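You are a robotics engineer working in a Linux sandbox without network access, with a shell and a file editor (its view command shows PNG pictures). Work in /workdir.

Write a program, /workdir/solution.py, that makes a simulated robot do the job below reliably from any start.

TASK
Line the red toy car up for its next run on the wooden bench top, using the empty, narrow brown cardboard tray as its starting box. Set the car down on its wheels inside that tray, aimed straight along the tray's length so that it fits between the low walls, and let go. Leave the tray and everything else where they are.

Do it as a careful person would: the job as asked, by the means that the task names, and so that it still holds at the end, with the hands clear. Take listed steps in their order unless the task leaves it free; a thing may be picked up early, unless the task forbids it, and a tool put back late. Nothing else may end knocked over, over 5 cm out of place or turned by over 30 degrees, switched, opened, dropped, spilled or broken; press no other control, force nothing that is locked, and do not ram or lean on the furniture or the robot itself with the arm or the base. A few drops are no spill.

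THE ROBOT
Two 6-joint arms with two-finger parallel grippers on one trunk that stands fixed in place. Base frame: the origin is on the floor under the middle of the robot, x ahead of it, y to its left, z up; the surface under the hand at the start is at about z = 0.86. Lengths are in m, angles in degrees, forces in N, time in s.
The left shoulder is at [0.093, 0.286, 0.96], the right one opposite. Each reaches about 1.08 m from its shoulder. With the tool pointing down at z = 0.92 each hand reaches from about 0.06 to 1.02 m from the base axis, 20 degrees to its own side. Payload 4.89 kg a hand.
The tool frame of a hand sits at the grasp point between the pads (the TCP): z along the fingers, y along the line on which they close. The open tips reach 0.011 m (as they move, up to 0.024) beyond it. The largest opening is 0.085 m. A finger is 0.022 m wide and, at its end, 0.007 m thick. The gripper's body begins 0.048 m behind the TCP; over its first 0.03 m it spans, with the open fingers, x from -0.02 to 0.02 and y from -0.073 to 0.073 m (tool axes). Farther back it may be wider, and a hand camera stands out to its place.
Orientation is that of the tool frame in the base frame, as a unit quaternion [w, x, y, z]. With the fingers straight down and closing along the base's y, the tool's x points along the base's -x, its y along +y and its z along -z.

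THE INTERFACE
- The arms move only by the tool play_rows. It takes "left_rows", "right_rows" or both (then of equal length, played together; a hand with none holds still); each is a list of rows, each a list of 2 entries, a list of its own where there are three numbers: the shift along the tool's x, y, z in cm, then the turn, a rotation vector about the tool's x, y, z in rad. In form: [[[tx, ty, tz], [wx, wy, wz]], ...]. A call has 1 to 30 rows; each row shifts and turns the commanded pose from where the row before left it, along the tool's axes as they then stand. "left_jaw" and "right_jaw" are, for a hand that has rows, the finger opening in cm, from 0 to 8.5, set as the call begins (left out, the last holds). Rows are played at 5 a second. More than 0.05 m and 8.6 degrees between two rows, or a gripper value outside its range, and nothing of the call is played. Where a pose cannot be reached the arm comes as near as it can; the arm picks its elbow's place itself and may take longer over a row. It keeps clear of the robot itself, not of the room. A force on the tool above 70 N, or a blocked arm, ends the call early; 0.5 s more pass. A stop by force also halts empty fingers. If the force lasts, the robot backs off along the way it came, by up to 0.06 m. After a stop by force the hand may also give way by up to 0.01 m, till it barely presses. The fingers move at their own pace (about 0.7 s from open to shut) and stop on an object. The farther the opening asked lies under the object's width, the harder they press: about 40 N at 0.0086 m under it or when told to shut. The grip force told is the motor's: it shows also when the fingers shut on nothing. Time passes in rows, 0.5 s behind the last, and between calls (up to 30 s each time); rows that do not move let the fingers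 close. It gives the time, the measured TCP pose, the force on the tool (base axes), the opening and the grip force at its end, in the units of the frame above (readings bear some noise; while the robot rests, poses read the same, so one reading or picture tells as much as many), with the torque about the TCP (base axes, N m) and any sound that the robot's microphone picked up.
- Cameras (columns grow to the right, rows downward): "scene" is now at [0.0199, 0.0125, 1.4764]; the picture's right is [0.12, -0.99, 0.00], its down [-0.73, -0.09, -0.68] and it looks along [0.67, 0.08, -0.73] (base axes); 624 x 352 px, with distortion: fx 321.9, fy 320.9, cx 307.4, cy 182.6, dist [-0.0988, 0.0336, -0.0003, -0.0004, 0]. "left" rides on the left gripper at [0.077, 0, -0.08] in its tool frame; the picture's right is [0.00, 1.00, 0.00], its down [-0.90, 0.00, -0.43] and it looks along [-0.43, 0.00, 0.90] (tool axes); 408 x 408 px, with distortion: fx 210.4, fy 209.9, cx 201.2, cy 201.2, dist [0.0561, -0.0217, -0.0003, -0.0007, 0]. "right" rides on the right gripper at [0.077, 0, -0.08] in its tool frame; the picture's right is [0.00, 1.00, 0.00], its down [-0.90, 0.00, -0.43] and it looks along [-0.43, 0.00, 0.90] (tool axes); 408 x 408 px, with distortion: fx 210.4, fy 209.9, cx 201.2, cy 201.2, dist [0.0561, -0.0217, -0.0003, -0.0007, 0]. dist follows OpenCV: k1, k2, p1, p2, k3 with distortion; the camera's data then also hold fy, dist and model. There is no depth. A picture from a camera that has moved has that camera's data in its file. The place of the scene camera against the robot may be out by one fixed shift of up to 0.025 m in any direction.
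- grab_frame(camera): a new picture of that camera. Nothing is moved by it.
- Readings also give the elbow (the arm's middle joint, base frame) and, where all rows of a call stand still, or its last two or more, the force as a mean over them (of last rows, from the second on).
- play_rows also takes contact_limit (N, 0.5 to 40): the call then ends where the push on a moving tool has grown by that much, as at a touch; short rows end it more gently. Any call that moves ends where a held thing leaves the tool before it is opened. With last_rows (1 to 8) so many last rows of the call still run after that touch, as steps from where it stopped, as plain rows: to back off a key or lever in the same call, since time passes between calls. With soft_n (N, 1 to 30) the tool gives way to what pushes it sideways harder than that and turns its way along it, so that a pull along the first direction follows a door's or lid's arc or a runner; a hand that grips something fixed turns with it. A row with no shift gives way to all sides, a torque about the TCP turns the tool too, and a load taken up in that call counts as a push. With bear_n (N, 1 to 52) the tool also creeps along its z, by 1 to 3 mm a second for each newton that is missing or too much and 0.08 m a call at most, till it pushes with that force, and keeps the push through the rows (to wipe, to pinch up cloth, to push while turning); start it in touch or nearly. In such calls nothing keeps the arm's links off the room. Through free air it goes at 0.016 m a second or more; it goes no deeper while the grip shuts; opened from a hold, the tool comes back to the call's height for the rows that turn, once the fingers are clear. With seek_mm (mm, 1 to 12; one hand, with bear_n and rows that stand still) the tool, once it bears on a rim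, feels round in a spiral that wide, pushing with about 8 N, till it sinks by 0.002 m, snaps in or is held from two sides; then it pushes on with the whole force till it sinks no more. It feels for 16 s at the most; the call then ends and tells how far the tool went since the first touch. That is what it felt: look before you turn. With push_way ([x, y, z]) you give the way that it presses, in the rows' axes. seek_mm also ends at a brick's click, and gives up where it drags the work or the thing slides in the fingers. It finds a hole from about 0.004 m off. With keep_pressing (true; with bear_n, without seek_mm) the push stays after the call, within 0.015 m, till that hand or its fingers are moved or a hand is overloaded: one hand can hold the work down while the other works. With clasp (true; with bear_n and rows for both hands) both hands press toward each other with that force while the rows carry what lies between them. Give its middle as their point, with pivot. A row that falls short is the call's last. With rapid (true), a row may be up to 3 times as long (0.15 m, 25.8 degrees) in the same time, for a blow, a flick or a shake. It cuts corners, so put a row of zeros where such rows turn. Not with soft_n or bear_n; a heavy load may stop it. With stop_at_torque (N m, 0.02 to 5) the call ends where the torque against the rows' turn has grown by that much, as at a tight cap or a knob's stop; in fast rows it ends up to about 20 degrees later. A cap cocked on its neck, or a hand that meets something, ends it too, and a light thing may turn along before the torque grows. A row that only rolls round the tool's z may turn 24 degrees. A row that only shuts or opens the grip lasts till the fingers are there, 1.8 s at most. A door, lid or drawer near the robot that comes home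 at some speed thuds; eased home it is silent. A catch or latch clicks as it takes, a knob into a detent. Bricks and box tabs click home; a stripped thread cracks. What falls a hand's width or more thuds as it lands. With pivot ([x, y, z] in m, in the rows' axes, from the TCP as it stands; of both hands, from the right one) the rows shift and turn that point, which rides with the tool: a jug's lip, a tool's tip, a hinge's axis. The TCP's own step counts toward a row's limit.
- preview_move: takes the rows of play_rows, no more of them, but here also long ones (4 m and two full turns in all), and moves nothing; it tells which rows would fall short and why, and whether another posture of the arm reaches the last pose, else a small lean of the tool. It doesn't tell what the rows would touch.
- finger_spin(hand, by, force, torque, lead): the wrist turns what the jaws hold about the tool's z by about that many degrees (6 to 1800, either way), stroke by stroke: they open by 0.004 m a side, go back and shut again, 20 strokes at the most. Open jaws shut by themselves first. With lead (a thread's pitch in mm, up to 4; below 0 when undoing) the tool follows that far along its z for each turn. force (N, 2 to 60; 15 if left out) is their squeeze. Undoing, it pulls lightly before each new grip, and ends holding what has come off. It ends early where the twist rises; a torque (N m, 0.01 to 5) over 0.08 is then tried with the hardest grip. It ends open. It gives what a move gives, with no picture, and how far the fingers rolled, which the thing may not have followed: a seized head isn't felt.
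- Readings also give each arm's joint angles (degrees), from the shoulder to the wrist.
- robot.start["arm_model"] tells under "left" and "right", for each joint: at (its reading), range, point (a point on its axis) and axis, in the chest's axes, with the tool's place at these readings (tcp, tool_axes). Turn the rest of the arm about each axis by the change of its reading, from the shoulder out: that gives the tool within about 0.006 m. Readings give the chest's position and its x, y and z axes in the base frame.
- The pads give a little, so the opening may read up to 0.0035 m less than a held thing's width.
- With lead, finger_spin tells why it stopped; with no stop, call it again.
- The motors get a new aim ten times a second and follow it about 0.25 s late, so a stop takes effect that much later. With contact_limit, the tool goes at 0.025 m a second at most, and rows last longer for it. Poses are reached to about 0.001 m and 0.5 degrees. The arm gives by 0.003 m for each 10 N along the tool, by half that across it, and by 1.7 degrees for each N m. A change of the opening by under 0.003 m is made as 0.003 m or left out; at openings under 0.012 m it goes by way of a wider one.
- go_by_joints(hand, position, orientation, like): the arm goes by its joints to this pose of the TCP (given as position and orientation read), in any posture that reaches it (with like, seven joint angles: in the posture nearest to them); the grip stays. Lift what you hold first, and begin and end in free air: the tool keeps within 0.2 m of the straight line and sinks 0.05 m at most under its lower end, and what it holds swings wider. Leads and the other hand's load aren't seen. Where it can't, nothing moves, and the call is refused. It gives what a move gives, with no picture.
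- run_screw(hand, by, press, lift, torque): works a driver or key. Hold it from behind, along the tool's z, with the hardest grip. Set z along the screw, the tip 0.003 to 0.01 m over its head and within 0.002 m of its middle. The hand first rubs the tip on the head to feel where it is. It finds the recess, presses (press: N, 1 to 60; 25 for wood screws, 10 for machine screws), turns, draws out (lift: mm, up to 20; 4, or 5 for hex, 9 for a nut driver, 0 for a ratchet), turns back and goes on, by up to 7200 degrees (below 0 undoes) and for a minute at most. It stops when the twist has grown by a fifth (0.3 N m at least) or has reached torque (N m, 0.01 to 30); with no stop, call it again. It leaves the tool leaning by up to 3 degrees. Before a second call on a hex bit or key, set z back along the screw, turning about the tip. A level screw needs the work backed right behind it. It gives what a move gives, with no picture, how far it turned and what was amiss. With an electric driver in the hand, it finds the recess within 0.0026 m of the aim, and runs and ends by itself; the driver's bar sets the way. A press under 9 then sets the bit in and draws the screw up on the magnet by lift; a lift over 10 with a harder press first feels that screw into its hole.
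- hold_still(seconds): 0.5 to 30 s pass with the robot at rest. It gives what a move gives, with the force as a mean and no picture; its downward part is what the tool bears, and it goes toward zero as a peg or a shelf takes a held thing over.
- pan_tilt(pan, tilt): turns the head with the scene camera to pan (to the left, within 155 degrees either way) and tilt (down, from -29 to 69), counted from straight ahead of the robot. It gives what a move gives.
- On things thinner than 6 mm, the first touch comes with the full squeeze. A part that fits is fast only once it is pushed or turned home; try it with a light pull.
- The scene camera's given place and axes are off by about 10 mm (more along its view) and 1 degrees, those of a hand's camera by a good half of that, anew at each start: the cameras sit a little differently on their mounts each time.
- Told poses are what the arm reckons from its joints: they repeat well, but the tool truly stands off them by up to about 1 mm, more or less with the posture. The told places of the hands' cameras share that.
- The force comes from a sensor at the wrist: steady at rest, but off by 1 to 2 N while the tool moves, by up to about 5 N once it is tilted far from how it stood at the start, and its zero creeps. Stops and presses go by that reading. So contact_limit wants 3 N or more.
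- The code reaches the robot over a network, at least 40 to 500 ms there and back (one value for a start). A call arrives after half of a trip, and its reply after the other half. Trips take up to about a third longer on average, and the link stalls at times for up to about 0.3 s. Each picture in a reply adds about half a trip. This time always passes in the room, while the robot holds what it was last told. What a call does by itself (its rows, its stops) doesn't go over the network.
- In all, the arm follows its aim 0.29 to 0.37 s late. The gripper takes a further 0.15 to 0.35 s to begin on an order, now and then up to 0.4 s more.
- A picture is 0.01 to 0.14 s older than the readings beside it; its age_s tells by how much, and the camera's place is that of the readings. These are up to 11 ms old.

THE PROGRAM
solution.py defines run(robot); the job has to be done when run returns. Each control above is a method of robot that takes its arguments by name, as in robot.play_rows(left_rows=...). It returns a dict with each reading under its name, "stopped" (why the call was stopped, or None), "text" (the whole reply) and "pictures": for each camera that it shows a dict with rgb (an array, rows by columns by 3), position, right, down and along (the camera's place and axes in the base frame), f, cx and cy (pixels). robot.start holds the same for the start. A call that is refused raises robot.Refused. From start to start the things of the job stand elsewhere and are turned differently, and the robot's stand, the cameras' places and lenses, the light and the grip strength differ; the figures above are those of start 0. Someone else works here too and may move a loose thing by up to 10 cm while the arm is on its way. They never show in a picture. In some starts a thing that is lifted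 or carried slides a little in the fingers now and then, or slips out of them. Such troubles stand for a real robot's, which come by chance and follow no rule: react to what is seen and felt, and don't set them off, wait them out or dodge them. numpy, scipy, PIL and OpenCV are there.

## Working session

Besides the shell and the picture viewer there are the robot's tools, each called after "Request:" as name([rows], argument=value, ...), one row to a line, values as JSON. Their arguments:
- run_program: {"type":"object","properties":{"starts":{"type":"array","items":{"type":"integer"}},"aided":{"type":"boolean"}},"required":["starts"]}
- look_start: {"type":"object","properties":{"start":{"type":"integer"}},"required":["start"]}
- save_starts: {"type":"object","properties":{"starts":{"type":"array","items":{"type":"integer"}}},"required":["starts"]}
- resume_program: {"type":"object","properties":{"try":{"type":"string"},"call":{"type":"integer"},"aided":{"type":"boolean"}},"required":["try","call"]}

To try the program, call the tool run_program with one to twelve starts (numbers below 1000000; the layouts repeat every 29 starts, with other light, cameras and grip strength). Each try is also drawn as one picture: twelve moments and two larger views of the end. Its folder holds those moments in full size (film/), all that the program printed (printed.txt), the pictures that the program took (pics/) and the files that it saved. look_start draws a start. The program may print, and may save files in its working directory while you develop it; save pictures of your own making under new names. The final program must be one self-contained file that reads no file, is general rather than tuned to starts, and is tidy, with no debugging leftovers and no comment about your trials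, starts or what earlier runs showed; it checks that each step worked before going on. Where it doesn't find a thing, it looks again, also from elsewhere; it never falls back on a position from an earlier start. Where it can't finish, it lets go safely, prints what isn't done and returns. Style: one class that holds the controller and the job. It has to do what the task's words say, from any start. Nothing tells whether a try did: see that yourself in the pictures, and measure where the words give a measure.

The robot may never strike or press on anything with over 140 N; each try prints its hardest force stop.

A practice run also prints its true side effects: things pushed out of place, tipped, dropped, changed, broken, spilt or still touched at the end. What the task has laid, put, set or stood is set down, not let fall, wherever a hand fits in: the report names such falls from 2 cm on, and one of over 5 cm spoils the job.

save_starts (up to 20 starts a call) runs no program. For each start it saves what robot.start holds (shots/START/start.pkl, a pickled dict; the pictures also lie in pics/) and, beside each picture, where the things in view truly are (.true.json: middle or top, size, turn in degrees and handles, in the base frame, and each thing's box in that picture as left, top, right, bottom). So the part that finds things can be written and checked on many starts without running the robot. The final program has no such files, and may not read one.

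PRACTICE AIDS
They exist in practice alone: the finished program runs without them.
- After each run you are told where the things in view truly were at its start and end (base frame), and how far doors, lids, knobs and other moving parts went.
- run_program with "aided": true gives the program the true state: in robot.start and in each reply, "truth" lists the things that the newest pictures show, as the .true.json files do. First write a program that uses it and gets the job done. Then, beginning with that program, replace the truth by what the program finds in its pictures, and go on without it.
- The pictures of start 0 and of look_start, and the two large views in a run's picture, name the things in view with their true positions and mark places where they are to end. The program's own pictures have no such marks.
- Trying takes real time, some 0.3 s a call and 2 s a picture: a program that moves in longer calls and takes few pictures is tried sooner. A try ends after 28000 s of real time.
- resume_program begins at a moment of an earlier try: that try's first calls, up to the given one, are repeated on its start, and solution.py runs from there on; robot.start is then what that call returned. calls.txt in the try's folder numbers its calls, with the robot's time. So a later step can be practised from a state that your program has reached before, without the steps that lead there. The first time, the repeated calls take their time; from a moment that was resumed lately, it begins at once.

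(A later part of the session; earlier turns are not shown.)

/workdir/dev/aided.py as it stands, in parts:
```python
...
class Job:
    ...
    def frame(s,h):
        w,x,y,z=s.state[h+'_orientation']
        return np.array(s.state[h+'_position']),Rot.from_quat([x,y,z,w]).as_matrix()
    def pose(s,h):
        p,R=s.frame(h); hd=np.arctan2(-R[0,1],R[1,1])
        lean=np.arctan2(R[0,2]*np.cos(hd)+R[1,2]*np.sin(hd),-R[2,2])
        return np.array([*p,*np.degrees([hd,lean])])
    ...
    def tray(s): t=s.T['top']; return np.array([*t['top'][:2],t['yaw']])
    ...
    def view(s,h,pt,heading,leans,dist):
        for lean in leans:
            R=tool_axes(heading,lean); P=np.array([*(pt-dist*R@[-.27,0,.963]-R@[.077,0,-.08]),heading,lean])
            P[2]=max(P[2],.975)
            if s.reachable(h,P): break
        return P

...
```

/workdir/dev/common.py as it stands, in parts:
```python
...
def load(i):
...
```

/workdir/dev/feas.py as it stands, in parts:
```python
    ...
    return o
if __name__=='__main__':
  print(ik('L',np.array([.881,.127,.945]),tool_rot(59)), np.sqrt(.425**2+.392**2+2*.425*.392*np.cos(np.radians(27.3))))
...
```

View /tmp/a.png

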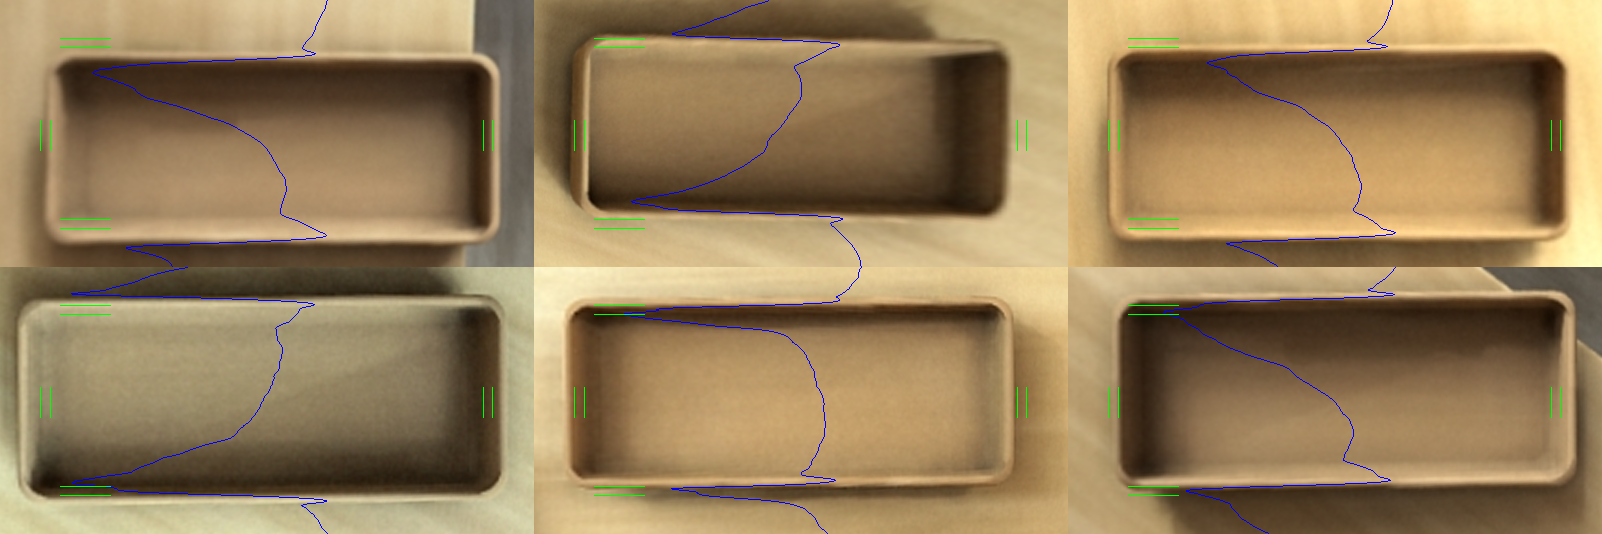

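```bash
cd /workdir/dev; cat > part_head.py <<'E'
"""Set the red toy car down on its wheels, lengthwise, in the cardboard tray.

Lengths are in m and angles in degrees, in the base frame unless said otherwise.
A hand pose is (x, y, z, heading, lean, roll): the fingers point down, close across the
heading, and lean toward it. A tray pose is (x, y, yaw). The car's frame has its origin in
the middle of the car, x toward its nose and z toward its roof.
"""
import itertools
from types import SimpleNamespace

import cv2
import numpy as np
from scipy import ndimage
from scipy.optimize import least_squares
from scipy.spatial.transform import Rotation

UP = np.array([0.0, 0.0, 1.0])
BENCH_Z = 0.86

# The car: a side profile (x, z) drawn out across the body's width, on four wheels.
CAR_PROFILE = np.array([(-58, -17), (-61, -13), (-61, 1), (-57, 5), (-48, 7), (-33, 28),
                        (-28, 31), (13, 31), (17, 28), (30, 7), (54, 2), (59, -2),
                        (61, -10), (58, -17)]) / 1000
CAR_HALF_BODY = 0.020
CAR_HALF = np.array([0.0625, 0.031, 0.031])
WHEEL_X, WHEEL_Z, WHEEL_RADIUS = 0.0365, -0.0145, 0.0165

TRAY_HALF = np.array([0.095, 0.040])
TRAY_WALL, TRAY_FLOOR, TRAY_HEIGHT = 0.004, 0.004, 0.022

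E
cat > part_helpers.py <<'E'

def wrap(angle, period=360):
    return (angle + period / 2) % period - period / 2


def turned(order, *angles):
    """Rotation matrices from Euler angles, which may be arrays."""
    angles = np.stack(np.broadcast_arrays(*angles), axis=-1)
    return Rotation.from_euler(order, angles, degrees=True).as_matrix()


def level_axes(yaw):
    return turned("ZY", yaw, 0.0)


def tool_axes(pose):
    return turned("ZXY", pose[..., 3], pose[..., 5], -pose[..., 4]) * [-1, 1, -1]


def yaw_of(axes):
    return float(np.degrees(np.arctan2(axes[1, 0], axes[0, 0])))


E
cat > part_see.py <<'E'
    # ---------------------------------------------------------------- pictures

    def develop(self, camera, picture):
        """A picture with its camera's model and the colour measures used on it."""
        rgb = picture["rgb"].astype(np.float32)
        red, green, blue = np.log(cv2.GaussianBlur(rgb, (0, 0), 0.7) + 12).transpose(2, 0, 1)
        tint = red - 2 * green + blue  # high for red, low for yellow, and deaf to shade
        lens = np.array([[picture["f"], 0, picture["cx"]],
                         [0, picture.get("fy", picture["f"]), picture["cy"]], [0, 0, 1]])
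        return SimpleNamespace(
            camera=camera, position=np.array(picture["position"]), lens=lens,
            axes=np.array([picture[key] for key in ("right", "down", "along")]),
            dist=np.array(picture.get("dist", np.zeros(5)), float),
            light=np.log(rgb.mean(axis=2) + 8), tint=tint, warmth=red - blue,
            redness=np.minimum(tint - np.median(tint), 1.5 * (red - green)))

    def eye(self, shot):
        """Where the camera stood, with what has been learnt about its mount."""
        return shot.position + self.mount[shot.camera] @ shot.axes

    def project(self, shot, points):
        """Pixel coordinates of points; far outside the picture for those out of view."""
        x, y, z = np.moveaxis((points - self.eye(shot)) @ shot.axes.T, -1, 0)
        x, y = x / np.maximum(z, 1e-3), y / np.maximum(z, 1e-3)
        k1, k2, p1, p2, k3 = shot.dist
        r2 = x * x + y * y
        gain = 1 + r2 * (k1 + r2 * (k2 + r2 * k3))
        uv = np.stack([x * gain + 2 * p1 * x * y + p2 * (r2 + 2 * x * x),
                       y * gain + 2 * p2 * x * y + p1 * (r2 + 2 * y * y)], axis=-1)
        uv = uv * np.diag(shot.lens)[:2] + shot.lens[:2, 2]
        return np.where(((z > 1e-3) & (r2 < 2.6))[..., None], uv, -1000).astype(np.float32)

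    @staticmethod
    def rays(shot, pixels):
        flat = cv2.undistortPoints(np.array(pixels, float).reshape(-1, 1, 2), shot.lens, shot.dist)
        rays = np.c_[flat[:, 0], np.ones(len(flat))] @ shot.axes
        return rays / np.linalg.norm(rays, axis=1, keepdims=True)

    @staticmethod
    def sample(image, uv):
        return cv2.remap(image.astype(np.float32), uv, None, cv2.INTER_LINEAR)

    # ----------------------------------------------------------------- the car

    @staticmethod
    def profile_distances():
        """Signed distance to the car's side profile, on a 0.5 mm grid round its middle."""
        inside = np.zeros((401, 401), np.uint8)
        cv2.fillPoly(inside, [np.round(CAR_PROFILE * 2000 + 200).astype(np.int32)], 1)
        edge = ndimage.distance_transform_edt
        return (edge(1 - inside) - edge(inside) + inside) / 2000

    def miss_distances(self, eye, rays, car):
        """By how much each ray misses the car's body; below zero where it goes through."""
        depth = (rays @ (car.middle - eye))[:, None] + np.linspace(-0.066, 0.066, 56)
        points = (eye - car.middle + depth[..., None] * rays[:, None]) @ car.axes
        cells = [points[..., 2] * 2000 + 200, points[..., 0] * 2000 + 200]
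        bevel = 0.002
        a = ndimage.map_coordinates(self.profile, cells, order=1, mode="nearest") + bevel
        b = np.abs(points[..., 1]) - CAR_HALF_BODY + bevel
        distance = np.hypot(np.maximum(a, 0), np.maximum(b, 0)) + np.minimum(np.maximum(a, b), 0)
        return distance.min(axis=1) - bevel

    def car_mask(self, shot, car, wheels=False):
        """The pixels that the car covers."""
        mask = np.zeros(shot.light.shape, np.uint8)
        sides = (-CAR_HALF_BODY, CAR_HALF_BODY)
        parts = [[(x, y, z) for x, z in (a, b, (0, 0)) for y in sides]
                 for a, b in zip(CAR_PROFILE, np.roll(CAR_PROFILE, 1, axis=0))]
        for part in parts + (list(WHEELS) if wheels else []):
            uv = self.project(shot, car.middle + np.array(part) @ car.axes.T)
            uv = uv[uv[:, 0] > -1000]
            if len(uv) > 2:
                cv2.fillConvexPoly(mask, cv2.convexHull(np.round(uv).astype(np.int32)), 1)
        return mask > 0

    @staticmethod
    def red_blobs(shot):
        """Masks of the red things in a picture, largest first."""
        red = (shot.redness > 0.36).astype(np.uint8)
        labels, count = ndimage.label(cv2.dilate(red, np.ones((5, 5))))
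        labels *= red
        strong = np.bincount(labels[shot.redness > 0.55], minlength=count + 1)
        return [labels == k for k in np.argsort(-strong)[:8] if k and strong[k] >= 12]

    def fit_car(self, shot, blob, guess, slack):
        """Fit the body to a blob's outline.

        slack tells how far the pose may stray from the guess: along, across and up (m),
        then about those three ways (degrees). Zeros hold it fixed.
        """
        contours = cv2.findContours(blob.astype(np.uint8), cv2.RETR_EXTERNAL,
                                    cv2.CHAIN_APPROX_NONE)[0]
        outline = np.vstack(contours)[:, 0]
        outline = outline[((outline > 0) & (outline < np.array(blob.shape[::-1]) - 1)).all(axis=1)]
        eye, rays = self.eye(shot), self.rays(shot, outline[::len(outline) // 130 + 1])
        pixel = np.linalg.norm(guess.middle - eye) / shot.lens[0, 0]
        unit = max(pixel, 0.0007)
        slack, frame = np.array(slack, float), level_axes(yaw_of(guess.axes))

        def moved(values):
            step = np.zeros(6)
            step[slack > 0] = values * slack[slack > 0]
            turn = Rotation.from_rotvec(frame @ step[3:], degrees=True).as_matrix()
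            return SimpleNamespace(middle=guess.middle + frame @ step[:3], axes=turn @ guess.axes)

        def misses(values):
            return (self.miss_distances(eye, rays, moved(values)) + 0.5 * pixel) / unit

        def residuals(values, softness):
            # Wheels, fingers and glare cut into the outline, so misses inward count less.
            miss = misses(values)
            scale = softness * np.where(miss > 0, 2.0, 1.0)
            damped = np.sign(miss) * scale * np.sqrt(np.log1p((miss / scale) ** 2))
            return np.r_[damped * np.sqrt(60 / len(miss)), values]

        values = np.zeros(np.count_nonzero(slack))
        for softness in (5.0, 1.2):
            fit = least_squares(residuals, values, args=(softness,), max_nfev=15, ftol=1e-3)
            values = fit.x
        car = moved(values)
        body = self.car_mask(shot, car)
        car.cost, car.overlap = fit.cost, (body & blob).sum() / max((body | blob).sum(), 1)
        return car

    def blob_place(self, shot, blob):
        """Where a blob stands if it is the car, or None if it is too far or of another size."""
        eye, ray = self.eye(shot), self.rays(shot, np.argwhere(blob).mean(axis=0)[::-1])[0]
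        depth = (BENCH_Z + 0.038 - eye[2]) / min(ray[2], -1e-3)
        place = eye + depth * ray - 0.007 * UP
        area = blob.sum() * (depth / shot.lens[0, 0]) ** 2 * (ray @ shot.axes[2]) ** 3
        return place if 0.001 < area < 0.011 and np.hypot(*place[:2]) < 1.25 else None

    def spot_car(self, shot, near=None):
        """The car as it rests on the bench or in the tray, or None if it is not seen."""
        close = shot.camera != "scene"
        found = []
        for blob in self.red_blobs(shot):
            place = self.blob_place(shot, blob)
            if place is None or (near is not None and np.linalg.norm(place - near) > 0.25):
                continue
            slack = [0.03, 0.03, 0.006 * close, 0, 0, 30]
            guesses = [SimpleNamespace(middle=place, axes=level_axes(yaw))
                       for yaw in range(0, 180, 10)]
            yaw = yaw_of(max(guesses, key=lambda g: (self.car_mask(shot, g) & blob).sum()
                             / (self.car_mask(shot, g) | blob).sum()).axes)
            fits = [self.fit_car(shot, blob, SimpleNamespace(middle=place, axes=level_axes(yaw + turn)), slack)
                    for turn in (0, 180)]
            found.append(min(fits, key=lambda fit: fit.cost))
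        return max(found, key=lambda car: car.overlap, default=None)

    # ---------------------------------------------------------------- the tray

    def match_rim(self, shot, hidden, guess, reach, yaws, scales, cell):
        """Search a picture, flattened onto the rim's plane, for the rim's four bright bands.

        The scale takes up the error in the camera's height. The result tells the share
        of the rim that is in view, and how clear that part is, from 0 to 1.
        """
        eye = self.eye(shot)
        origin = np.array([guess[0], guess[1], BENCH_Z + TRAY_HEIGHT])
        steps = round(reach / cell)
        half = steps + np.round((TRAY_HALF * max(scales) + 0.004) / cell).astype(int)
        u, v = np.mgrid[-half[0]:half[0] + 1, -half[1]:half[1] + 1] * cell
        grid = np.stack([u, v, 0 * u], axis=-1)
        straight = 2 * (TRAY_HALF - 0.011)
        width = max(0.0008, 0.7 * np.linalg.norm(origin - eye) / shot.lens[0, 0], cell) / cell
        edge = round(TRAY_WALL / 2 / cell)
        window = np.arange(-steps, steps + 1)
        nearness = -0.02 * (window[:, None] ** 2 + window ** 2) / steps ** 2
        best = None
        for yaw in guess[2] + yaws:
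            axes = level_axes(yaw)
            uv = self.project(shot, origin + grid @ axes.T)
            light, seen = self.sample(shot.light, uv), self.sample(~hidden, uv) > 0.99
            walls = []
            for along, across in ((0, 1), (1, 0)):
                slope = ndimage.gaussian_filter1d(light, 0.7 * width, axis=across, order=1)
                valid = ndimage.minimum_filter1d(seen, 2 * round(edge + 2 * width) + 1, axis=across)
                slope = ndimage.uniform_filter1d(slope * valid, round(0.012 / cell), axis=along)
                rise = np.arcsinh(slope * width / 0.015) / 3
                band = (np.roll(rise, edge, across) - np.roll(rise, -edge, across)) / 2
                length = round(straight[along] / cell) | 1
                share = straight[along] / straight.sum() / 2
                walls.append(share * ndimage.uniform_filter1d(
                    np.stack([band * valid, valid]), length, axis=along + 1))
            for scale in scales:
                du, dv = np.round((TRAY_HALF - TRAY_WALL / 2) * scale / cell).astype(int)
                total = sum(walls[k][:, half[0] + i - steps:half[0] + i + steps + 1,
                                     half[1] + j - steps:half[1] + j + steps + 1]
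                            for k, i, j in ((0, 0, dv), (0, 0, -dv), (1, du, 0), (1, -du, 0)))
                merit = total[0] + nearness * 0.3 - 1.0 * (scale - 1) ** 2
                i, j = np.unravel_index(np.argmax(merit), merit.shape)
                if best is None or merit[i, j] > best.merit:
                    middle = origin + axes @ [window[i] * cell, window[j] * cell, 0]
                    best = SimpleNamespace(
                        merit=merit[i, j], pose=np.array([middle[0], middle[1], yaw]), scale=scale,
                        offset=(middle - eye) / scale, shot=shot, seen=total[1, i, j],
                        clear=total[0, i, j] / max(total[1, i, j], 0.05))
        return best

    def fit_tray(self, shot, guess, reach, turn, car=None):
        """The tray's rim in a hand's picture, within reach (m) and turn (degrees) of a guess."""
        hidden = (shot.light < np.log(110)) & (shot.warmth < 0.2)  # the gripper
        hidden[:round(0.55 * len(hidden))] = False
        hidden = cv2.morphologyEx(hidden.astype(np.uint8), cv2.MORPH_OPEN, np.ones((5, 5))) > 0
        hidden |= shot.redness > 0.36
        if car is not None:
            hidden |= self.car_mask(shot, car, wheels=True)
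        hidden = ndimage.binary_dilation(hidden, iterations=3)
        rough = self.match_rim(shot, hidden, guess, reach, np.arange(-turn, turn + 0.1, 1.5),
                               np.arange(0.90, 1.11, 0.02), 0.001)
        return self.match_rim(shot, hidden, rough.pose, 0.003, np.arange(-1.5, 1.6, 0.25),
                              rough.scale + np.arange(-0.025, 0.026, 0.005), 0.0004)
E
cat > t_see.py <<'E'
import pickle,glob,sys,time
src=open('part_head.py').read()+'''
WHEELS = np.array([[(x + WHEEL_RADIUS * np.cos(a), side * y, WHEEL_Z + WHEEL_RADIUS * np.sin(a)) for a in np.radians(range(0, 360, 20)) for y in (CAR_HALF_BODY, CAR_HALF[1])] for x in (-WHEEL_X, WHEEL_X) for side in (-1, 1)])
'''+open('part_helpers.py').read()+'class J:\n'+open('part_see.py').read()
exec(src)
np.set_printoptions(precision=1,suppress=True,linewidth=200)
def new():
    j=J(); j.mount={c:np.zeros(3) for c in('left','right','scene')}; j.profile=j.profile_distances(); return j
if __name__=='__main__':
  for f in sorted(glob.glob('../runs/00[56]*/log.pkl')):
    L=pickle.load(open(f,'rb')); j=new(); out=f.split('/')[2][9:]; t0=time.time(); held=None
    for e in L[:8]:
        sh=j.develop(e['cam'],e['pic']); tc=e['known']['toy car']; tt=e['known']['top']
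        if e['cam']!='scene':
            w,x,y,z=e['state'][e['cam']+'_orientation']; R=Rotation.from_quat([x,y,z,w]).as_matrix(); hd=np.degrees(np.arctan2(-R[0,1],R[1,1])); F=level_axes(hd); p=np.array(e['state'][e['cam']+'_position'])
        if e['tag'] in('head','car7'):
            c=j.spot_car(sh); F_=F if e['cam']!='scene' else np.eye(3)
            out+=f" |{e['tag']} {(c.middle-tc['centre'])@F_*1e3} {wrap(yaw_of(c.axes)-tc['yaw']):.0f} {c.overlap:.2f}"
        if e['tag']=='tray': far=j.fit_tray(sh,np.array([*tt['top'][:2],tt['yaw']])+[.01,-.01,4],.04,12); Ff=F
        if e['tag']=='lift':
            fits=[j.fit_car(sh,j.red_blobs(sh)[0],SimpleNamespace(middle=np.array(tc['centre']),axes=level_axes(hd+s)),[.01,.005,.01,0,6,1]) for s in (0,180)]
            c=min(fits,key=lambda c:c.cost); lat=(c.middle-p)@F[:,1]
            out+=f" |held {(c.middle-tc['centre'])@F*1e3} y{wrap(yaw_of(c.axes)-hd,180):.1f} p{np.degrees(c.axes[2,0]):.1f} {c.overlap:.2f}"
            j.mount[e['cam']]-=sh.axes@F[:,1]*lat; held=((c.middle-lat*F[:,1]-p)@R,R.T@c.axes)
            out+=f" |far {(j.eye(far.shot)+far.offset-[*tt['top'][:2],.882])@Ff*1e3} {wrap(far.pose[2]-tt['yaw']):.1f} {far.clear:.2f}"
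    e=L[7]; assert e['tag']=='hover'
    n=j.fit_tray(sh,np.array([*tt['top'][:2],tt['yaw']]),.012,3,SimpleNamespace(middle=p+R@held[0],axes=R@held[1]))
    out+=f" |hov {(j.eye(n.shot)+n.offset-[*tt['top'][:2],.882])@F*1e3} {wrap(n.pose[2]-tt['yaw']):.1f} {n.clear:.2f} {n.seen:.2f}"
    print(out.replace('  ',' ').replace('[ ','['),'%.0fs'%(time.time()-t0))
E
python3 t_see.py
```

```text
15 |head [17.8 1.  0. ] -16 0.66 |car7 [1. -1.1 -0.1] 2 0.86 |held [2.5 -0.  0.4] y-0.1 p-0.3 0.82 |far [0.1 -1.3 1.1] 0.5 0.61 |hov [0.6 0.2 1.7] 1.2 0.49 0.36 1s
22 |head [42.5 0.9 0. ] -24 0.63 |car7 [5.3 4.1 3.8] -0 0.85 |held [2.4 2.7 6.4] y-2.7 p-6.0 0.82 |far [2.7 -0.1 6.3] 0.0 0.78 |hov [4.4 0.8 3.4] 0.8 0.61 0.20 1s
23 |head [36.8 -7.5 0. ] 3 0.76 |car7 [-10.  -0.2 -2.2] -2 0.90 |held [-8.6 0.9 -3.9] y-0.1 p-1.8 0.91 |far [-6.7 -1.1 4.1] -0.5 0.80 |hov [-11.8 -0.4  0. ] -0.5 0.70 0.21 1s
1 |head [6.5 -0.2 0. ] -15 0.68 |car7 [3.8  3.9 -24.8] 180 0.83 |held [5.  5. -23.1] y-0.2 p1.5 0.82 |far [2.6 -1.3 -16.1] -1.0 0.77 |hov [4.7  0.8 -16.3] 0.5 0.79 0.30 1s
10 |head [-24.3  7.4  0. ] -7 0.74 |car7 [-6.5 3.5 -0.9] 180 0.88 |held [-6.  4.5 1.5] y0.9 p2.5 0.85 |far [-3.8 -0.3 5.3] -0.5 0.89 |hov [-6.7 2.6 -8.1] -1.5 0.91 0.28 1s
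11 |head [9.5 -7.4 0. ] 1 0.81 |car7 [-0.7 -2.8 -11.4] 1 0.89 |held [-0.9 -2.8 -12.4] y-0.1 p-5.4 0.88 |far [1.6 0.3 -7.3] 0.0 0.46 |hov [1.4 -0.1 -10.4] -1.2 0.45 0.32 1s
12 |head [15.5 -20.8  0. ] -5 0.73 |car7 [-5.7 -1.7 -8. ] 0 0.87 |held [-7.3 -0.6 -11. ] y0.1 p3.4 0.87 |far [-7.  1. -11.4] 0.2 0.62 |hov [-6.6 1.3 -8.9] 1.2 0.49 0.37 1s
2 |head [32.5 -11.5 -0. ] -14 0.72 |car7 [2.2 -2.7 -14. ] 1 0.84 |held [-0.4 -3.9 -19.2] y-0.6 p-4.9 0.84 |far [5.8  2.4 -13.8] -0.5 0.75 |hov [2.1  1.7 -14.7] 0.0 0.68 0.31 1s
4 |head [13.3 -20.1  0. ] 4 0.76 |car7 [4.8 4.3 -0.2] 1 0.89 |held [3.9 3. -1. ] y-0.1 p-5.7 0.90 |far [6.  1.9 -0. ] -0.2 0.70 |hov [5.6 1.2 1.4] -0.8 0.80 0.29 1s
5 |head [-4.8 22.5 0. ] 9 0.71 |car7 [1.  1. 11.7] -1 0.89 |held [1.8 0.7 5.4] y0.3 p6.7 0.88 |far [3.  0. 11.3] 0.2 0.59 |hov [-0.2 0.4 9.9] 0.8 0.75 0.29 1s
6 |head [-21.8 -1.2  0. ] -6 0.67 |car7 [3.5 -3.3 -7.7] -1 0.89 |held [6.7 -1.4 -13.2] y0.5 p-4.2 0.91 |far [4.2 -0.1 -7.3] 1.2 0.75 |hov [5.4 0.8 -5. ] 1.0 0.66 0.33 1s
7 |head [11.3 0.8 0. ] 1 0.84 |car7 [-0.9 -4.2 -2.7] 0 0.91 |held [-1.6 -3. -3.2] y0.5 p2.3 0.94 |far [-3.2 -1.6 0. ] 0.2 0.85 |hov [-3.1 -1.1 -2.2] -0.2 0.99 0.29 1s
9 |head [21.7 -8.7 0. ] 4 0.79 |car7 [2.9 -0.4 16.8] 0 0.88 |held [1.5 -0.7 14.2] y0.4 p-3.1 0.90 |far [2.6 0.7 17.1] -0.5 0.90 |hov [-1.4 -11.5  1.6] -0.5 0.56 0.50 1s
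```

```bash
cd /workdir/dev; cat > t_fing.py <<'E'
from t_see import *
from scipy.optimize import minimize
CAM=np.array([.077,0,-.08])
def tips(gap,X=.011,T=.007,Z=.011):
    pts=[];nrm=[]
    for s in (-1,1):
        g=gap/2
        for a,b,n,k in (((X,g+.001,Z),(X,g+T-.001,Z),(0,0,1),6),((X-.002,g,Z),(-X+.002,g,Z),(0,-1,0),8),((-X,g,Z-.003),(-X,g,Z-.025),(-.7,-.7,0),8),((X,g+T,Z-.002),(X,g+T,Z-.012),(.3,1,0),5)):
            for t in np.linspace(0,1,k):
                pts.append((np.array(a)*(1-t)+np.array(b)*t)*[1,s,1]); nrm.append(np.array(n)*[1,s,1])
    return np.array(pts),np.array(nrm)
ims=[]
for f in sorted(glob.glob('../runs/00[56]*/log.pkl')):
    L=pickle.load(open(f,'rb')); j=new(); res=[]
    for e in L[1:4]:
        sh=j.develop(e['cam'],e['pic']); w,x,y,z=e['state'][e['cam']+'_orientation']; R=Rotation.from_quat([x,y,z,w]).as_matrix(); p=np.array(e['state'][e['cam']+'_position'])
        P,N=tips(e['state'][e['cam']+'_finger_gap']); F=sh.warmth+.5*sh.light
        def score(off,roll,d):
            off=np.atleast_2d(off); Rr=Rotation.from_rotvec(sh.axes[2]*roll,degrees=True).as_matrix()
            v=[]
            for s in (1,-1):
                W=(p+(P+s*d*N)@R.T-sh.position)[None]-(off@sh.axes)[:,None]
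                v.append(j.sample(F,j.project(sh,W@Rr+sh.position)))
            return np.tanh((v[0]-v[1])/.6).mean(1)
        g=np.stack(np.meshgrid(np.arange(-14,14.1,1),np.arange(-14,14.1,1),np.arange(-30,30.1,2)),-1).reshape(-1,3)/1e3
        s=score(g,0,.0012); x0=np.r_[g[s.argmax()]*1e3,0]
        r=minimize(lambda x:-score(x[:3]/1e3,x[3],.0007)[0],x0,method='Nelder-Mead',options=dict(initial_simplex=x0+np.r_[np.zeros((1,4)),np.eye(4)*.7],xatol=.03,fatol=1e-4))
        res.append(f'{r.x} {-r.fun:.2f}')
    print(f.split('/')[2][9:],*res)
    if len(ims)<12:
        Rr=Rotation.from_rotvec(sh.axes[2]*r.x[3],degrees=True).as_matrix()
        uv=j.project(sh,((p+P@R.T-sh.position)-r.x[:3]/1e3@sh.axes)@Rr+sh.position)[:27]
        o=np.round(uv.mean(0)-[35,35]).astype(int); im=cv2.resize(e['pic']['rgb'][o[1]:o[1]+80,o[0]:o[0]+60,::-1],None,fx=4,fy=4,interpolation=cv2.INTER_CUBIC)
        for q in uv: cv2.circle(im,tuple(np.round((q-o+.5)*4-.5).astype(int)),1,(0,255,0),-1)
        ims.append(im)
cv2.imwrite('/tmp/a.png',np.hstack(ims[:6]))
E
python3 t_fing.py
```

```text
15 [ 0.9 -2.6  4.   0.6] 0.45 [ 1.3 -2.2  3.8  0.7] 0.41 [ 0.9 -2.4  4.2  0.6] 0.44
22 [-3.9 -5.   7.9  0.3] 0.33 [-4.  -5.1  8.3 -0.1] 0.46 [-3.8 -4.9  9.   0.3] 0.44
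23 [-1.8  4.2  8.3  0.2] 0.46 [-1.9  2.6  7.7 -0.6] 0.31 [-1.7  4.5  7.4  0.3] 0.35
1 [ -3.9   2.8 -15.2   0. ] 0.47 [ -4.1   1.1 -13.9   0.4] 0.46 [ -4.    1.9 -15.1   0.1] 0.42
10 [-4.1  2.7  8.  -0.2] 0.50 [-4.   3.6  8.1  0. ] 0.47 [-4.1  3.6  7.8 -0.1] 0.49
11 [ 3.9  6.5 -6.6  0.6] 0.40 [ 3.6  6.3 -7.1  0.3] 0.39 [ 3.5  5.9 -6.3  0.1] 0.40
12 [-0.3  5.2 -6.7 -0.3] 0.45 [-0.   3.8 -7.  -0.3] 0.46 [ 0.4  4.1 -7.8 -0.1] 0.43
2 [  3.   -3.3 -11.9  -0.5] 0.42 [  3.2  -3.2 -12.3  -0.2] 0.44 [  3.2  -3.2 -10.8  -0.3] 0.45
4 [-2.1 -6.2  1.2 -0. ] 0.37 [-1.9 -5.4  0.5 -0.1] 0.43 [-2.2 -5.1  0.1 -0. ] 0.44
5 [-1.2 -7.1 13.3 -0.2] 0.51 [-0.7 -7.2 12.9  0.1] 0.43 [-0.9 -6.9 11.9  0. ] 0.45
6 [ 2.   0.1 -6.9  1. ] 0.38 [  1.7 -14.4  25.8   0.5] 0.41 [ -0.8  -0.9 -14.4   0.3] 0.31
7 [4.  1.4 4.8 0.5] 0.44 [4.1 1.1 3.7 0.6] 0.42 [3.3 1.3 3.6 0. ] 0.42
9 [-0.1 -6.5 17.4  0.6] 0.43 [-0.3 -5.4 17.6 -0.4] 0.50 [ 0.6 -6.3 19.9  0.1] 0.49
```

View /tmp/a.png

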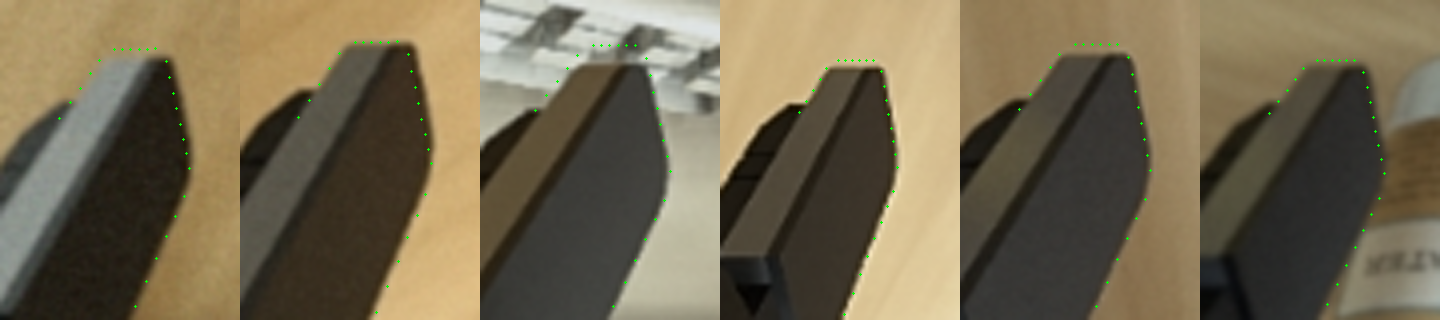

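```bash
cd /workdir/dev; python3 - <<'E'
s=open('part_see.py').read()
a=s.index('    def develop'); b=s.index('    @staticmethod\n    def rays')
s=s[:a]+'''    def develop(self, camera, picture):
        """Keep a picture with its camera's model and the colour measures used on it."""
        rgb = picture["rgb"].astype(np.float32)
        red, green, blue = np.log(cv2.GaussianBlur(rgb, (0, 0), 0.7) + 12).transpose(2, 0, 1)
        tint = red - 2 * green + blue  # high for red, low for yellow, the same in shade
        shot = SimpleNamespace(
            camera=camera, told_eye=np.array(picture["position"]),
            told_axes=np.array([picture[key] for key in ("right", "down", "along")]),
            lens=np.array([[picture["f"], 0, picture["cx"]],
                           [0, picture.get("fy", picture["f"]), picture["cy"]], [0, 0, 1]]),
            dist=np.array(picture.get("dist", np.zeros(5)), float),
            light=np.log(rgb.mean(axis=2) + 8), tint=tint, warmth=red - blue,
            redness=np.minimum(tint - np.median(tint), 1.5 * (red - green)),
            jaws_open=camera != "scene" and self.state[camera + "_finger_gap"] > 0.084)
        self.shots.append(shot)
        self.remount(shot)
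        return shot

    def remount(self, shot):
        """Correct a picture's viewpoint by what is known of its camera's mount."""
        *shift, twist = self.mounts[shot.camera]
        shot.eye = shot.told_eye + shift @ shot.told_axes
        shot.axes = level_axes(twist).T @ shot.told_axes

    def calibrate(self, shot):
        """Find how a hand's camera sits on its mount, from the open fingertips it sees."""
        hand = shot.camera
        views = [s for s in self.shots if s.camera == hand and s.jaws_open]
        backdrop = np.mean([0.5 * s.warmth + s.light for s in views], axis=0)
        position, axes = self.tool_frame(hand)
        points, normals = [], []
        for (start, end, normal, count), side in itertools.product(FINGERTIP_EDGES, (-1, 1)):
            points += list(np.linspace(start, end, count) * [1, side, 1] / 1000)
            normals += [np.multiply(normal, [1, side, 1])] * count
        points = (position - shot.told_eye + points @ axes.T) @ shot.told_axes.T
        normals = normals @ axes.T @ shot.told_axes.T

        def contrast(shifts, twist, width):
            outside, inside = (
                self.sample(backdrop, self.pixels(
                    shot, (points + step * normals - shifts[:, None] / 1000) @ level_axes(twist)))
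                for step in (width, -width))
            return np.tanh((outside - inside) / 1.2).mean(axis=1)

        grid = np.mgrid[-15:16, -15:16, -32:33:2].reshape(3, -1).T[:32767]
        first = np.r_[grid[np.argmax(contrast(grid, 0.0, 0.001))], 0.0]
        fit = minimize(lambda x: 0.004 * x[3] ** 2 - contrast(x[None, :3], x[3], 0.0005)[0], first,
                       method="Nelder-Mead",
                       options={"initial_simplex": first + 0.7 * np.eye(5, 4), "xatol": 0.03})
        self.mounts[hand] = fit.x / [1000, 1000, 1000, 1]
        self.dbg = fit.fun
        for earlier in self.shots:
            self.remount(earlier)

    @staticmethod
    def pixels(shot, points):
        """Pixel coordinates of points in the camera's axes; far outside for those unseen."""
        x, y, z = np.moveaxis(points, -1, 0)
        x, y = x / np.maximum(z, 1e-3), y / np.maximum(z, 1e-3)
        k1, k2, p1, p2, k3 = shot.dist
        r2 = x * x + y * y
        gain = 1 + r2 * (k1 + r2 * (k2 + r2 * k3))
        uv = np.stack([x * gain + 2 * p1 * x * y + p2 * (r2 + 2 * x * x),
                       y * gain + 2 * p2 * x * y + p1 * (r2 + 2 * y * y)], axis=-1)
        uv = uv * np.diag(shot.lens)[:2] + shot.lens[:2, 2]
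        return np.where(((z > 1e-3) & (r2 < 2.6))[..., None], uv, -1000).astype(np.float32)

    def project(self, shot, points):
        return self.pixels(shot, (points - shot.eye) @ shot.axes.T)

'''+s[b:]
s=s.replace('self.eye(shot)','shot.eye').replace('.T[:32767]','.T').replace('np.arange(0.90, 1.11, 0.02)','np.arange(0.94, 1.07, 0.02)').replace('0.006 * close','0.004 * close')
open('part_see.py','w').write(s)
h=open('part_head.py').read().replace('import least_squares','import least_squares, minimize')
h=h.replace('''
TRAY_HALF''','''WHEELS = np.array([[(x + WHEEL_RADIUS * np.cos(a), side * y, WHEEL_Z + WHEEL_RADIUS * np.sin(a))
                    for a in np.radians(range(0, 360, 15)) for y in (CAR_HALF_BODY, CAR_HALF[1])]
                   for x in (-WHEEL_X, WHEEL_X) for side in (-1, 1)])

TRAY_HALF''',1)
h+='''# The outline of an open fingertip, in mm in the tool's frame: ends, outward way, samples.
FINGERTIP_EDGES = [((10.5, 43.6, 10.5), (10.5, 48.6, 10.5), (0.6, 0, 0.8), 7),
                   ((8.5, 42.6, 10.5), (-8.5, 42.6, 10.5), (0, -1, 0), 8),
                   ((-10.5, 42.6, 7.5), (-10.5, 42.6, -15), (-0.7, -0.7, 0), 8),
                   ((10.5, 49.6, 8.5), (10.5, 49.6, -1), (0.5, 0.8, 0), 5)]

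'''
open('part_head.py','w').write(h)
E
cat > t_see.py <<'E'
import pickle,glob,sys,time
exec(open('part_head.py').read()+open('part_helpers.py').read()+'class J:\n'+open('part_see.py').read()+'''
    def tool_frame(self,h):
        w,x,y,z=self.state[h+'_orientation']; return np.array(self.state[h+'_position']),Rotation.from_quat([x,y,z,w]).as_matrix()
''')
np.set_printoptions(precision=1,suppress=True,linewidth=200)
def new():
    j=J(); j.mounts={c:np.zeros(4) for c in('left','right','scene')}; j.shots=[]; j.profile=j.profile_distances(); return j
def prepared(f,n=4):
    L=pickle.load(open(f,'rb')); j=new(); s0=pickle.load(open('../shots/%s/start.pkl'%f.split('start')[1].split('/')[0],'rb')); h=L[1]['cam']
    j.state=s0; j.develop(h,s0['pictures'][h])
    for i,e in enumerate(L):
        j.state=e['state']; e['sh']=j.develop(e['cam'],e['pic'])
        if i==n-1: j.calibrate(e['sh'])
        if e['cam']!='scene':
            e['p'],e['R']=j.tool_frame(h); e['hd']=np.degrees(np.arctan2(-e['R'][0,1],e['R'][1,1])); e['F']=level_axes(e['hd'])
    return j,L
FILES=sorted(glob.glob('../runs/00[56]*/log.pkl'))
E
cat > t_shape.py <<'E'
from t_see import *
import t_see
def edges(X,X2,T,g=42.6,Z=10.5):
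    return [((X,g+1,Z),(X,g+T-1,Z),(.6,0,.8),7),((X-2,g,Z),(-X2+2,g,Z),(0,-1,0),8),((-X2,g,Z-3),(-X2,g,-15),(-.7,-.7,0),8),((X,g+T,Z-2),(X,g+T,-1),(.5,.8,0),5)]
D=[prepared(f) for f in FILES[:8]]
for X,T in ((11,7),(10.5,7),(10,7),(9.5,7),(10.5,6.4),(10,6.4),(11,6.4),(10.5,5.8)):
    t_see.FINGERTIP_EDGES=edges(X,X,T); sc=[];m=[]
    for j,L in D:
        j.state=L[3]['state']; j.calibrate(L[3]['sh']); sc.append(j.dbg); m.append(j.mounts[L[3]['cam']])
    print(X,T,'%.4f'%np.mean(sc),np.mean(m,0)*[1e3,1e3,1e3,1])
E
python3 t_shape.py
```

```text
11 7 -0.3388 [-0.8  1.4 -2.4  0.1]
10.5 7 -0.3846 [-0.8  1.  -2.3  0. ]
10 7 -0.4389 [-0.8  1.  -2.6  0. ]
9.5 7 -0.4545 [-0.8  1.1 -3.  -0. ]
10.5 6.4 -0.3787 [-0.8  1.  -2.1  0. ]
10 6.4 -0.4344 [-0.8  1.  -2.7  0. ]
11 6.4 -0.3443 [-0.8  1.9 -2.4 -0. ]
10.5 5.8 -0.3761 [-0.8  0.9 -2.2  0. ]
```

```bash
cd /workdir/dev; cat > t_shape.py <<'E'
from t_see import *
import t_see
def edges(X,T,g=42.6,Z=10.5):
    return [((X,g+1,Z),(X,g+T-1,Z),(.6,0,.8),7),((X-2,g,Z),(-X+2,g,Z),(0,-1,0),8),((-X,g,Z-3),(-X,g,-15),(-.7,-.7,0),8),((X,g+T,Z-2),(X,g+T,-1),(.5,.8,0),5)]
D=[prepared(f) for f in FILES]
for X,T,Z in ((9.6,7.5,10.5),(9.6,7,10.5),(9.3,7.2,10.5),(9.6,7.2,11)):
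    t_see.FINGERTIP_EDGES=edges(X,T,Z=Z); sc=[];m=[]
    for j,L in D:
        j.state=L[3]['state']; j.calibrate(L[3]['sh']); sc.append(j.dbg); m.append(j.mounts[L[3]['cam']])
    print(X,T,'%.4f'%np.mean(sc),np.mean(m,0)*[1e3,1e3,1e3,1])
E=[]
for f,(j,L) in zip(FILES,D):
    e=L[1]; tt=e['known']['top']; t=j.fit_tray(e['sh'],np.array([*tt['top'][:2],tt['yaw']]),.02,3)
    d=e['sh'].eye+t.offset-[*tt['top'][:2],.882]; dp=np.r_[t.pose[:2]-tt['top'][:2],0]@e['F']
    e=L[3]; c=j.spot_car(e['sh']); tc=e['known']['toy car']
    E.append(np.r_[L[1]['sh'].axes@d*1e3,dp[:2]*1e3,wrap(t.pose[2]-tt['yaw']),e['sh'].axes@(c.middle-tc['centre'])*1e3])
    print(f.split('/')[2][9:],j.mounts[e['cam']]*[1e3,1e3,1e3,1],E[-1])
print(np.mean(E,0),np.std(E,0))
E
python3 t_shape.py
```

```text
9.6 7.5 -0.4510 [-0.4 -0.7 -0.2  0. ]
9.6 7 -0.4483 [-0.4 -0.7 -0.1  0. ]
9.3 7.2 -0.4465 [-0.4 -0.6 -0.3  0. ]
9.6 7.2 -0.4488 [-0.4 -0.9  0.3  0. ]
15 [ 0.8 -2.9  2.7  0.5] [-0.6 -2.4 -0.2 -2.4 -0.6  0.2 -0.2 -1.7  3.4]
22 [-4.1 -4.6  7.8  0. ] [-1.  -0.3  2.1 -0.  -1.   0.  -0.5 -0.1  2.4]
23 [-1.7  3.1  7.1  0.3] [-0.4 -1.6  1.5 -1.4 -0.4 -0.5 -2.  -3.8 -0.6]
1 [ -4.3   1.6 -16.   -0.2] [-0.6 -0.4 -0.1 -0.4 -0.6 -0.5 -0.3 -4.5  7.7]
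10 [-4.4  3.3  7.3 -0.5] [ 0.4  1.   2.5  1.4  0.4  0.  -0.8 -3.   5.1]
11 [ 3.5  6.  -7.4  0.2] [ 0.6  2.2 -0.4  2.6  0.6 -0.2  0.7 -2.   1.2]
12 [ 0.3  3.6 -8.8 -0.1] [ 0.6 -3.  -1.4 -3.2  0.6  0.5 -1.4 -2.3 -0.3]
2 [  3.2  -3.6 -12.2  -0.3] [ 1.  -2.1  3.  -1.6  1.  -0.2 -1.2 -1.5  1.7]
4 [-2.5 -5.7 -1.  -0.2] [ 1.6 -0.  -0.  -0.   1.6  0.   1.9 -1.4  1. ]
5 [-1.1 -8.4 11.2 -0.2] [ 0.  -2.4  1.5 -2.2  0.   0.5 -0.  -1.6  1.3]
6 [ 1.9  0.7 -7.3  0.7] [ 0.9 -1.6  1.  -1.8  1.   0.8 -1.6 -3.6 -0.1]
7 [3.8 1.3 2.9 0.5] [-1.1 -1.9  2.9 -1.4 -1.  -0.2 -0.4 -0.7  4.8]
9 [-0.1 -6.1 17.9 -0.4] [-0.4 -2.3  1.8 -2.  -0.4  0.  -0.2 -1.7  0.7]
[ 0.1 -1.1  1.1 -1.   0.1  0.  -0.5 -2.2  2.2] [0.8 1.5 1.3 1.6 0.8 0.4 1.  1.2 2.4]
```

```bash
cd /workdir/dev; python3 - <<'E'
h=open('part_head.py').read(); a=h.index('FINGERTIP_EDGES')
h=h[:a]+'''FINGERTIP_EDGES = [((9.6, 43.6, 10), (9.6, 49, 10), (0.6, 0, 0.8), 7),
                   ((7.6, 42.6, 10), (-7.6, 42.6, 10), (0, -1, 0), 8),
                   ((-9.6, 42.6, 7), (-9.6, 42.6, -15), (-0.7, -0.7, 0), 8),
                   ((9.6, 50, 8), (9.6, 50, -1), (0.5, 0.8, 0), 5)]

'''
open('part_head.py','w').write(h)
E
cat > t_prof.py <<'E'
from t_see import *
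import t_see
V=[]
for f in FILES:
    j,L=prepared(f)
    for e in L[1:]:
        if e['tag'] in('car7','lift','at','tray') and any(t['name']=='toy car' for t in e['truth']) and e['known']['toy car']['tilt']<2:
            V.append((j,e['sh'],e['known']['toy car']))
    V=V[:len(V)] 
L=pickle.load(open('../runs/004_start13/log.pkl','rb')); j=new(); S=[]
for e in L: j.state=e['last']; S.append(j.develop('left',e['frame']['pictures']['left']))
j.calibrate(S[-1]); V+=[(j,s,dict(centre=[.759,.096,.891],yaw=-50)) for s in S[:13]]*2
data=[]
for j,sh,t in V:
    b=j.red_blobs(sh)
    if not b: continue
    g=SimpleNamespace(middle=np.array(t['centre']),axes=level_axes(t['yaw'])); c=j.fit_car(sh,b[0],g,[.002,.002,.001,0,0,1])
    if c.overlap<.7: continue
    o=np.vstack(cv2.findContours(b[0].astype(np.uint8),cv2.RETR_EXTERNAL,cv2.CHAIN_APPROX_NONE)[0])[:,0]
    data.append([j,sh,b[0],g,c,j.rays(sh,o[::len(o)//130+1])])
print(len(data))
def cost():
    pr=J.profile_distances(); s=0
    for j,sh,b,g,c,r in data:
        j.profile=pr; px=np.linalg.norm(c.middle-sh.eye)/sh.lens[0,0]; m=(j.miss_distances(sh.eye,r,c)+.5*px)/max(px,.0007); sc=1.2*np.where(m>0,2,1); s+=np.mean(sc**2*np.log1p((m/sc)**2))
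    return s/len(data)
P=t_see.CAR_PROFILE
for rnd in range(5):
    best=cost()
    for k in np.ndindex(P.shape):
        for d in (.0005,-.0005):
            while True:
                P[k]+=d; c=cost()
                if c<best-1e-3: best=c
                else: P[k]-=d; break
    for d in (.00025,-.00025):
        t_see.CAR_HALF_BODY+=d; c=cost()
        if c<best: best=c
        else: t_see.CAR_HALF_BODY-=d
    cost()
    for D in data: D[4]=D[0].fit_car(D[1],D[2],D[3],[.002,.002,.001,0,0,1])
    print(round(best,3),t_see.CAR_HALF_BODY,np.mean([(D[4].middle-D[3].middle)@D[3].axes for D in data],0)*1e3)
print([tuple(map(float,np.round(p*1e3,1))) for p in P])
E
time python3 t_prof.py
```

```text
68
1.269 0.01975 [ 0.3  0.1 -1.1]
1.058 0.0195 [ 0.3  0.1 -0.7]
1.003 0.01925 [ 0.2  0.1 -0.2]
0.972 0.01925 [ 0.2  0.1 -0.2]
0.966 0.01925 [ 0.2  0.1 -0.2]
[(-58.5, -15.5), (-61.5, -13.5), (-61.5, 1.0), (-56.0, -0.0), (-44.0, 7.5), (-32.5, 28.0), (-28.5, 29.5), (14.5, 25.5), (16.5, 31.5), (22.0, 5.0), (54.0, -1.5), (59.5, -2.5), (62.0, -11.5), (58.0, -16.5)]
real	0m33.574s
user	0m31.527s
sys	0m1.306s
```

Request:
save_starts(starts=[129,130,131,132,133,134,135,136,137,138,139,140,141,142,143,144,145,146,147,148])

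```text
shots/129: start.pkl, pics/000_scene.true.json, pics/000_right.true.json, pics/000_left.true.json
shots/130: start.pkl, pics/000_scene.true.json, pics/000_right.true.json, pics/000_left.true.json
shots/131: start.pkl, pics/000_scene.true.json, pics/000_right.true.json, pics/000_left.true.json
shots/132: start.pkl, pics/000_scene.true.json, pics/000_right.true.json, pics/000_left.true.json
shots/133: start.pkl, pics/000_scene.true.json, pics/000_right.true.json, pics/000_left.true.json
shots/134: start.pkl, pics/000_scene.true.json, pics/000_right.true.json, pics/000_left.true.json
shots/135: start.pkl, pics/000_scene.true.json, pics/000_right.true.json, pics/000_left.true.json
shots/136: start.pkl, pics/000_scene.true.json, pics/000_right.true.json, pics/000_left.true.json
shots/137: start.pkl, pics/000_scene.true.json, pics/000_right.true.json, pics/000_left.true.json
shots/138: start.pkl, pics/000_scene.true.json, pics/000_right.true.json, pics/000_left.true.json
shots/139: start.pkl, pics/000_scene.true.json, pics/000_right.true.json, pics/000_left.true.json
shots/140: start.pkl, pics/000_scene.true.json, pics/000_right.true.json, pics/000_left.true.json
shots/141: start.pkl, pics/000_scene.true.json, pics/000_right.true.json, pics/000_left.true.json
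shots/142: start.pkl, pics/000_scene.true.json, pics/000_right.true.json, pics/000_left.true.json
shots/143: start.pkl, pics/000_scene.true.json, pics/000_right.true.json, pics/000_left.true.json
shots/144: start.pkl, pics/000_scene.true.json, pics/000_right.true.json, pics/000_left.true.json
shots/145: start.pkl, pics/000_scene.true.json, pics/000_right.true.json, pics/000_left.true.json
shots/146: start.pkl, pics/000_scene.true.json, pics/000_right.true.json, pics/000_left.true.json
shots/147: start.pkl, pics/000_scene.true.json, pics/000_right.true.json, pics/000_left.true.json
shots/148: start.pkl, pics/000_scene.true.json, pics/000_right.true.json, pics/000_left.true.json
```

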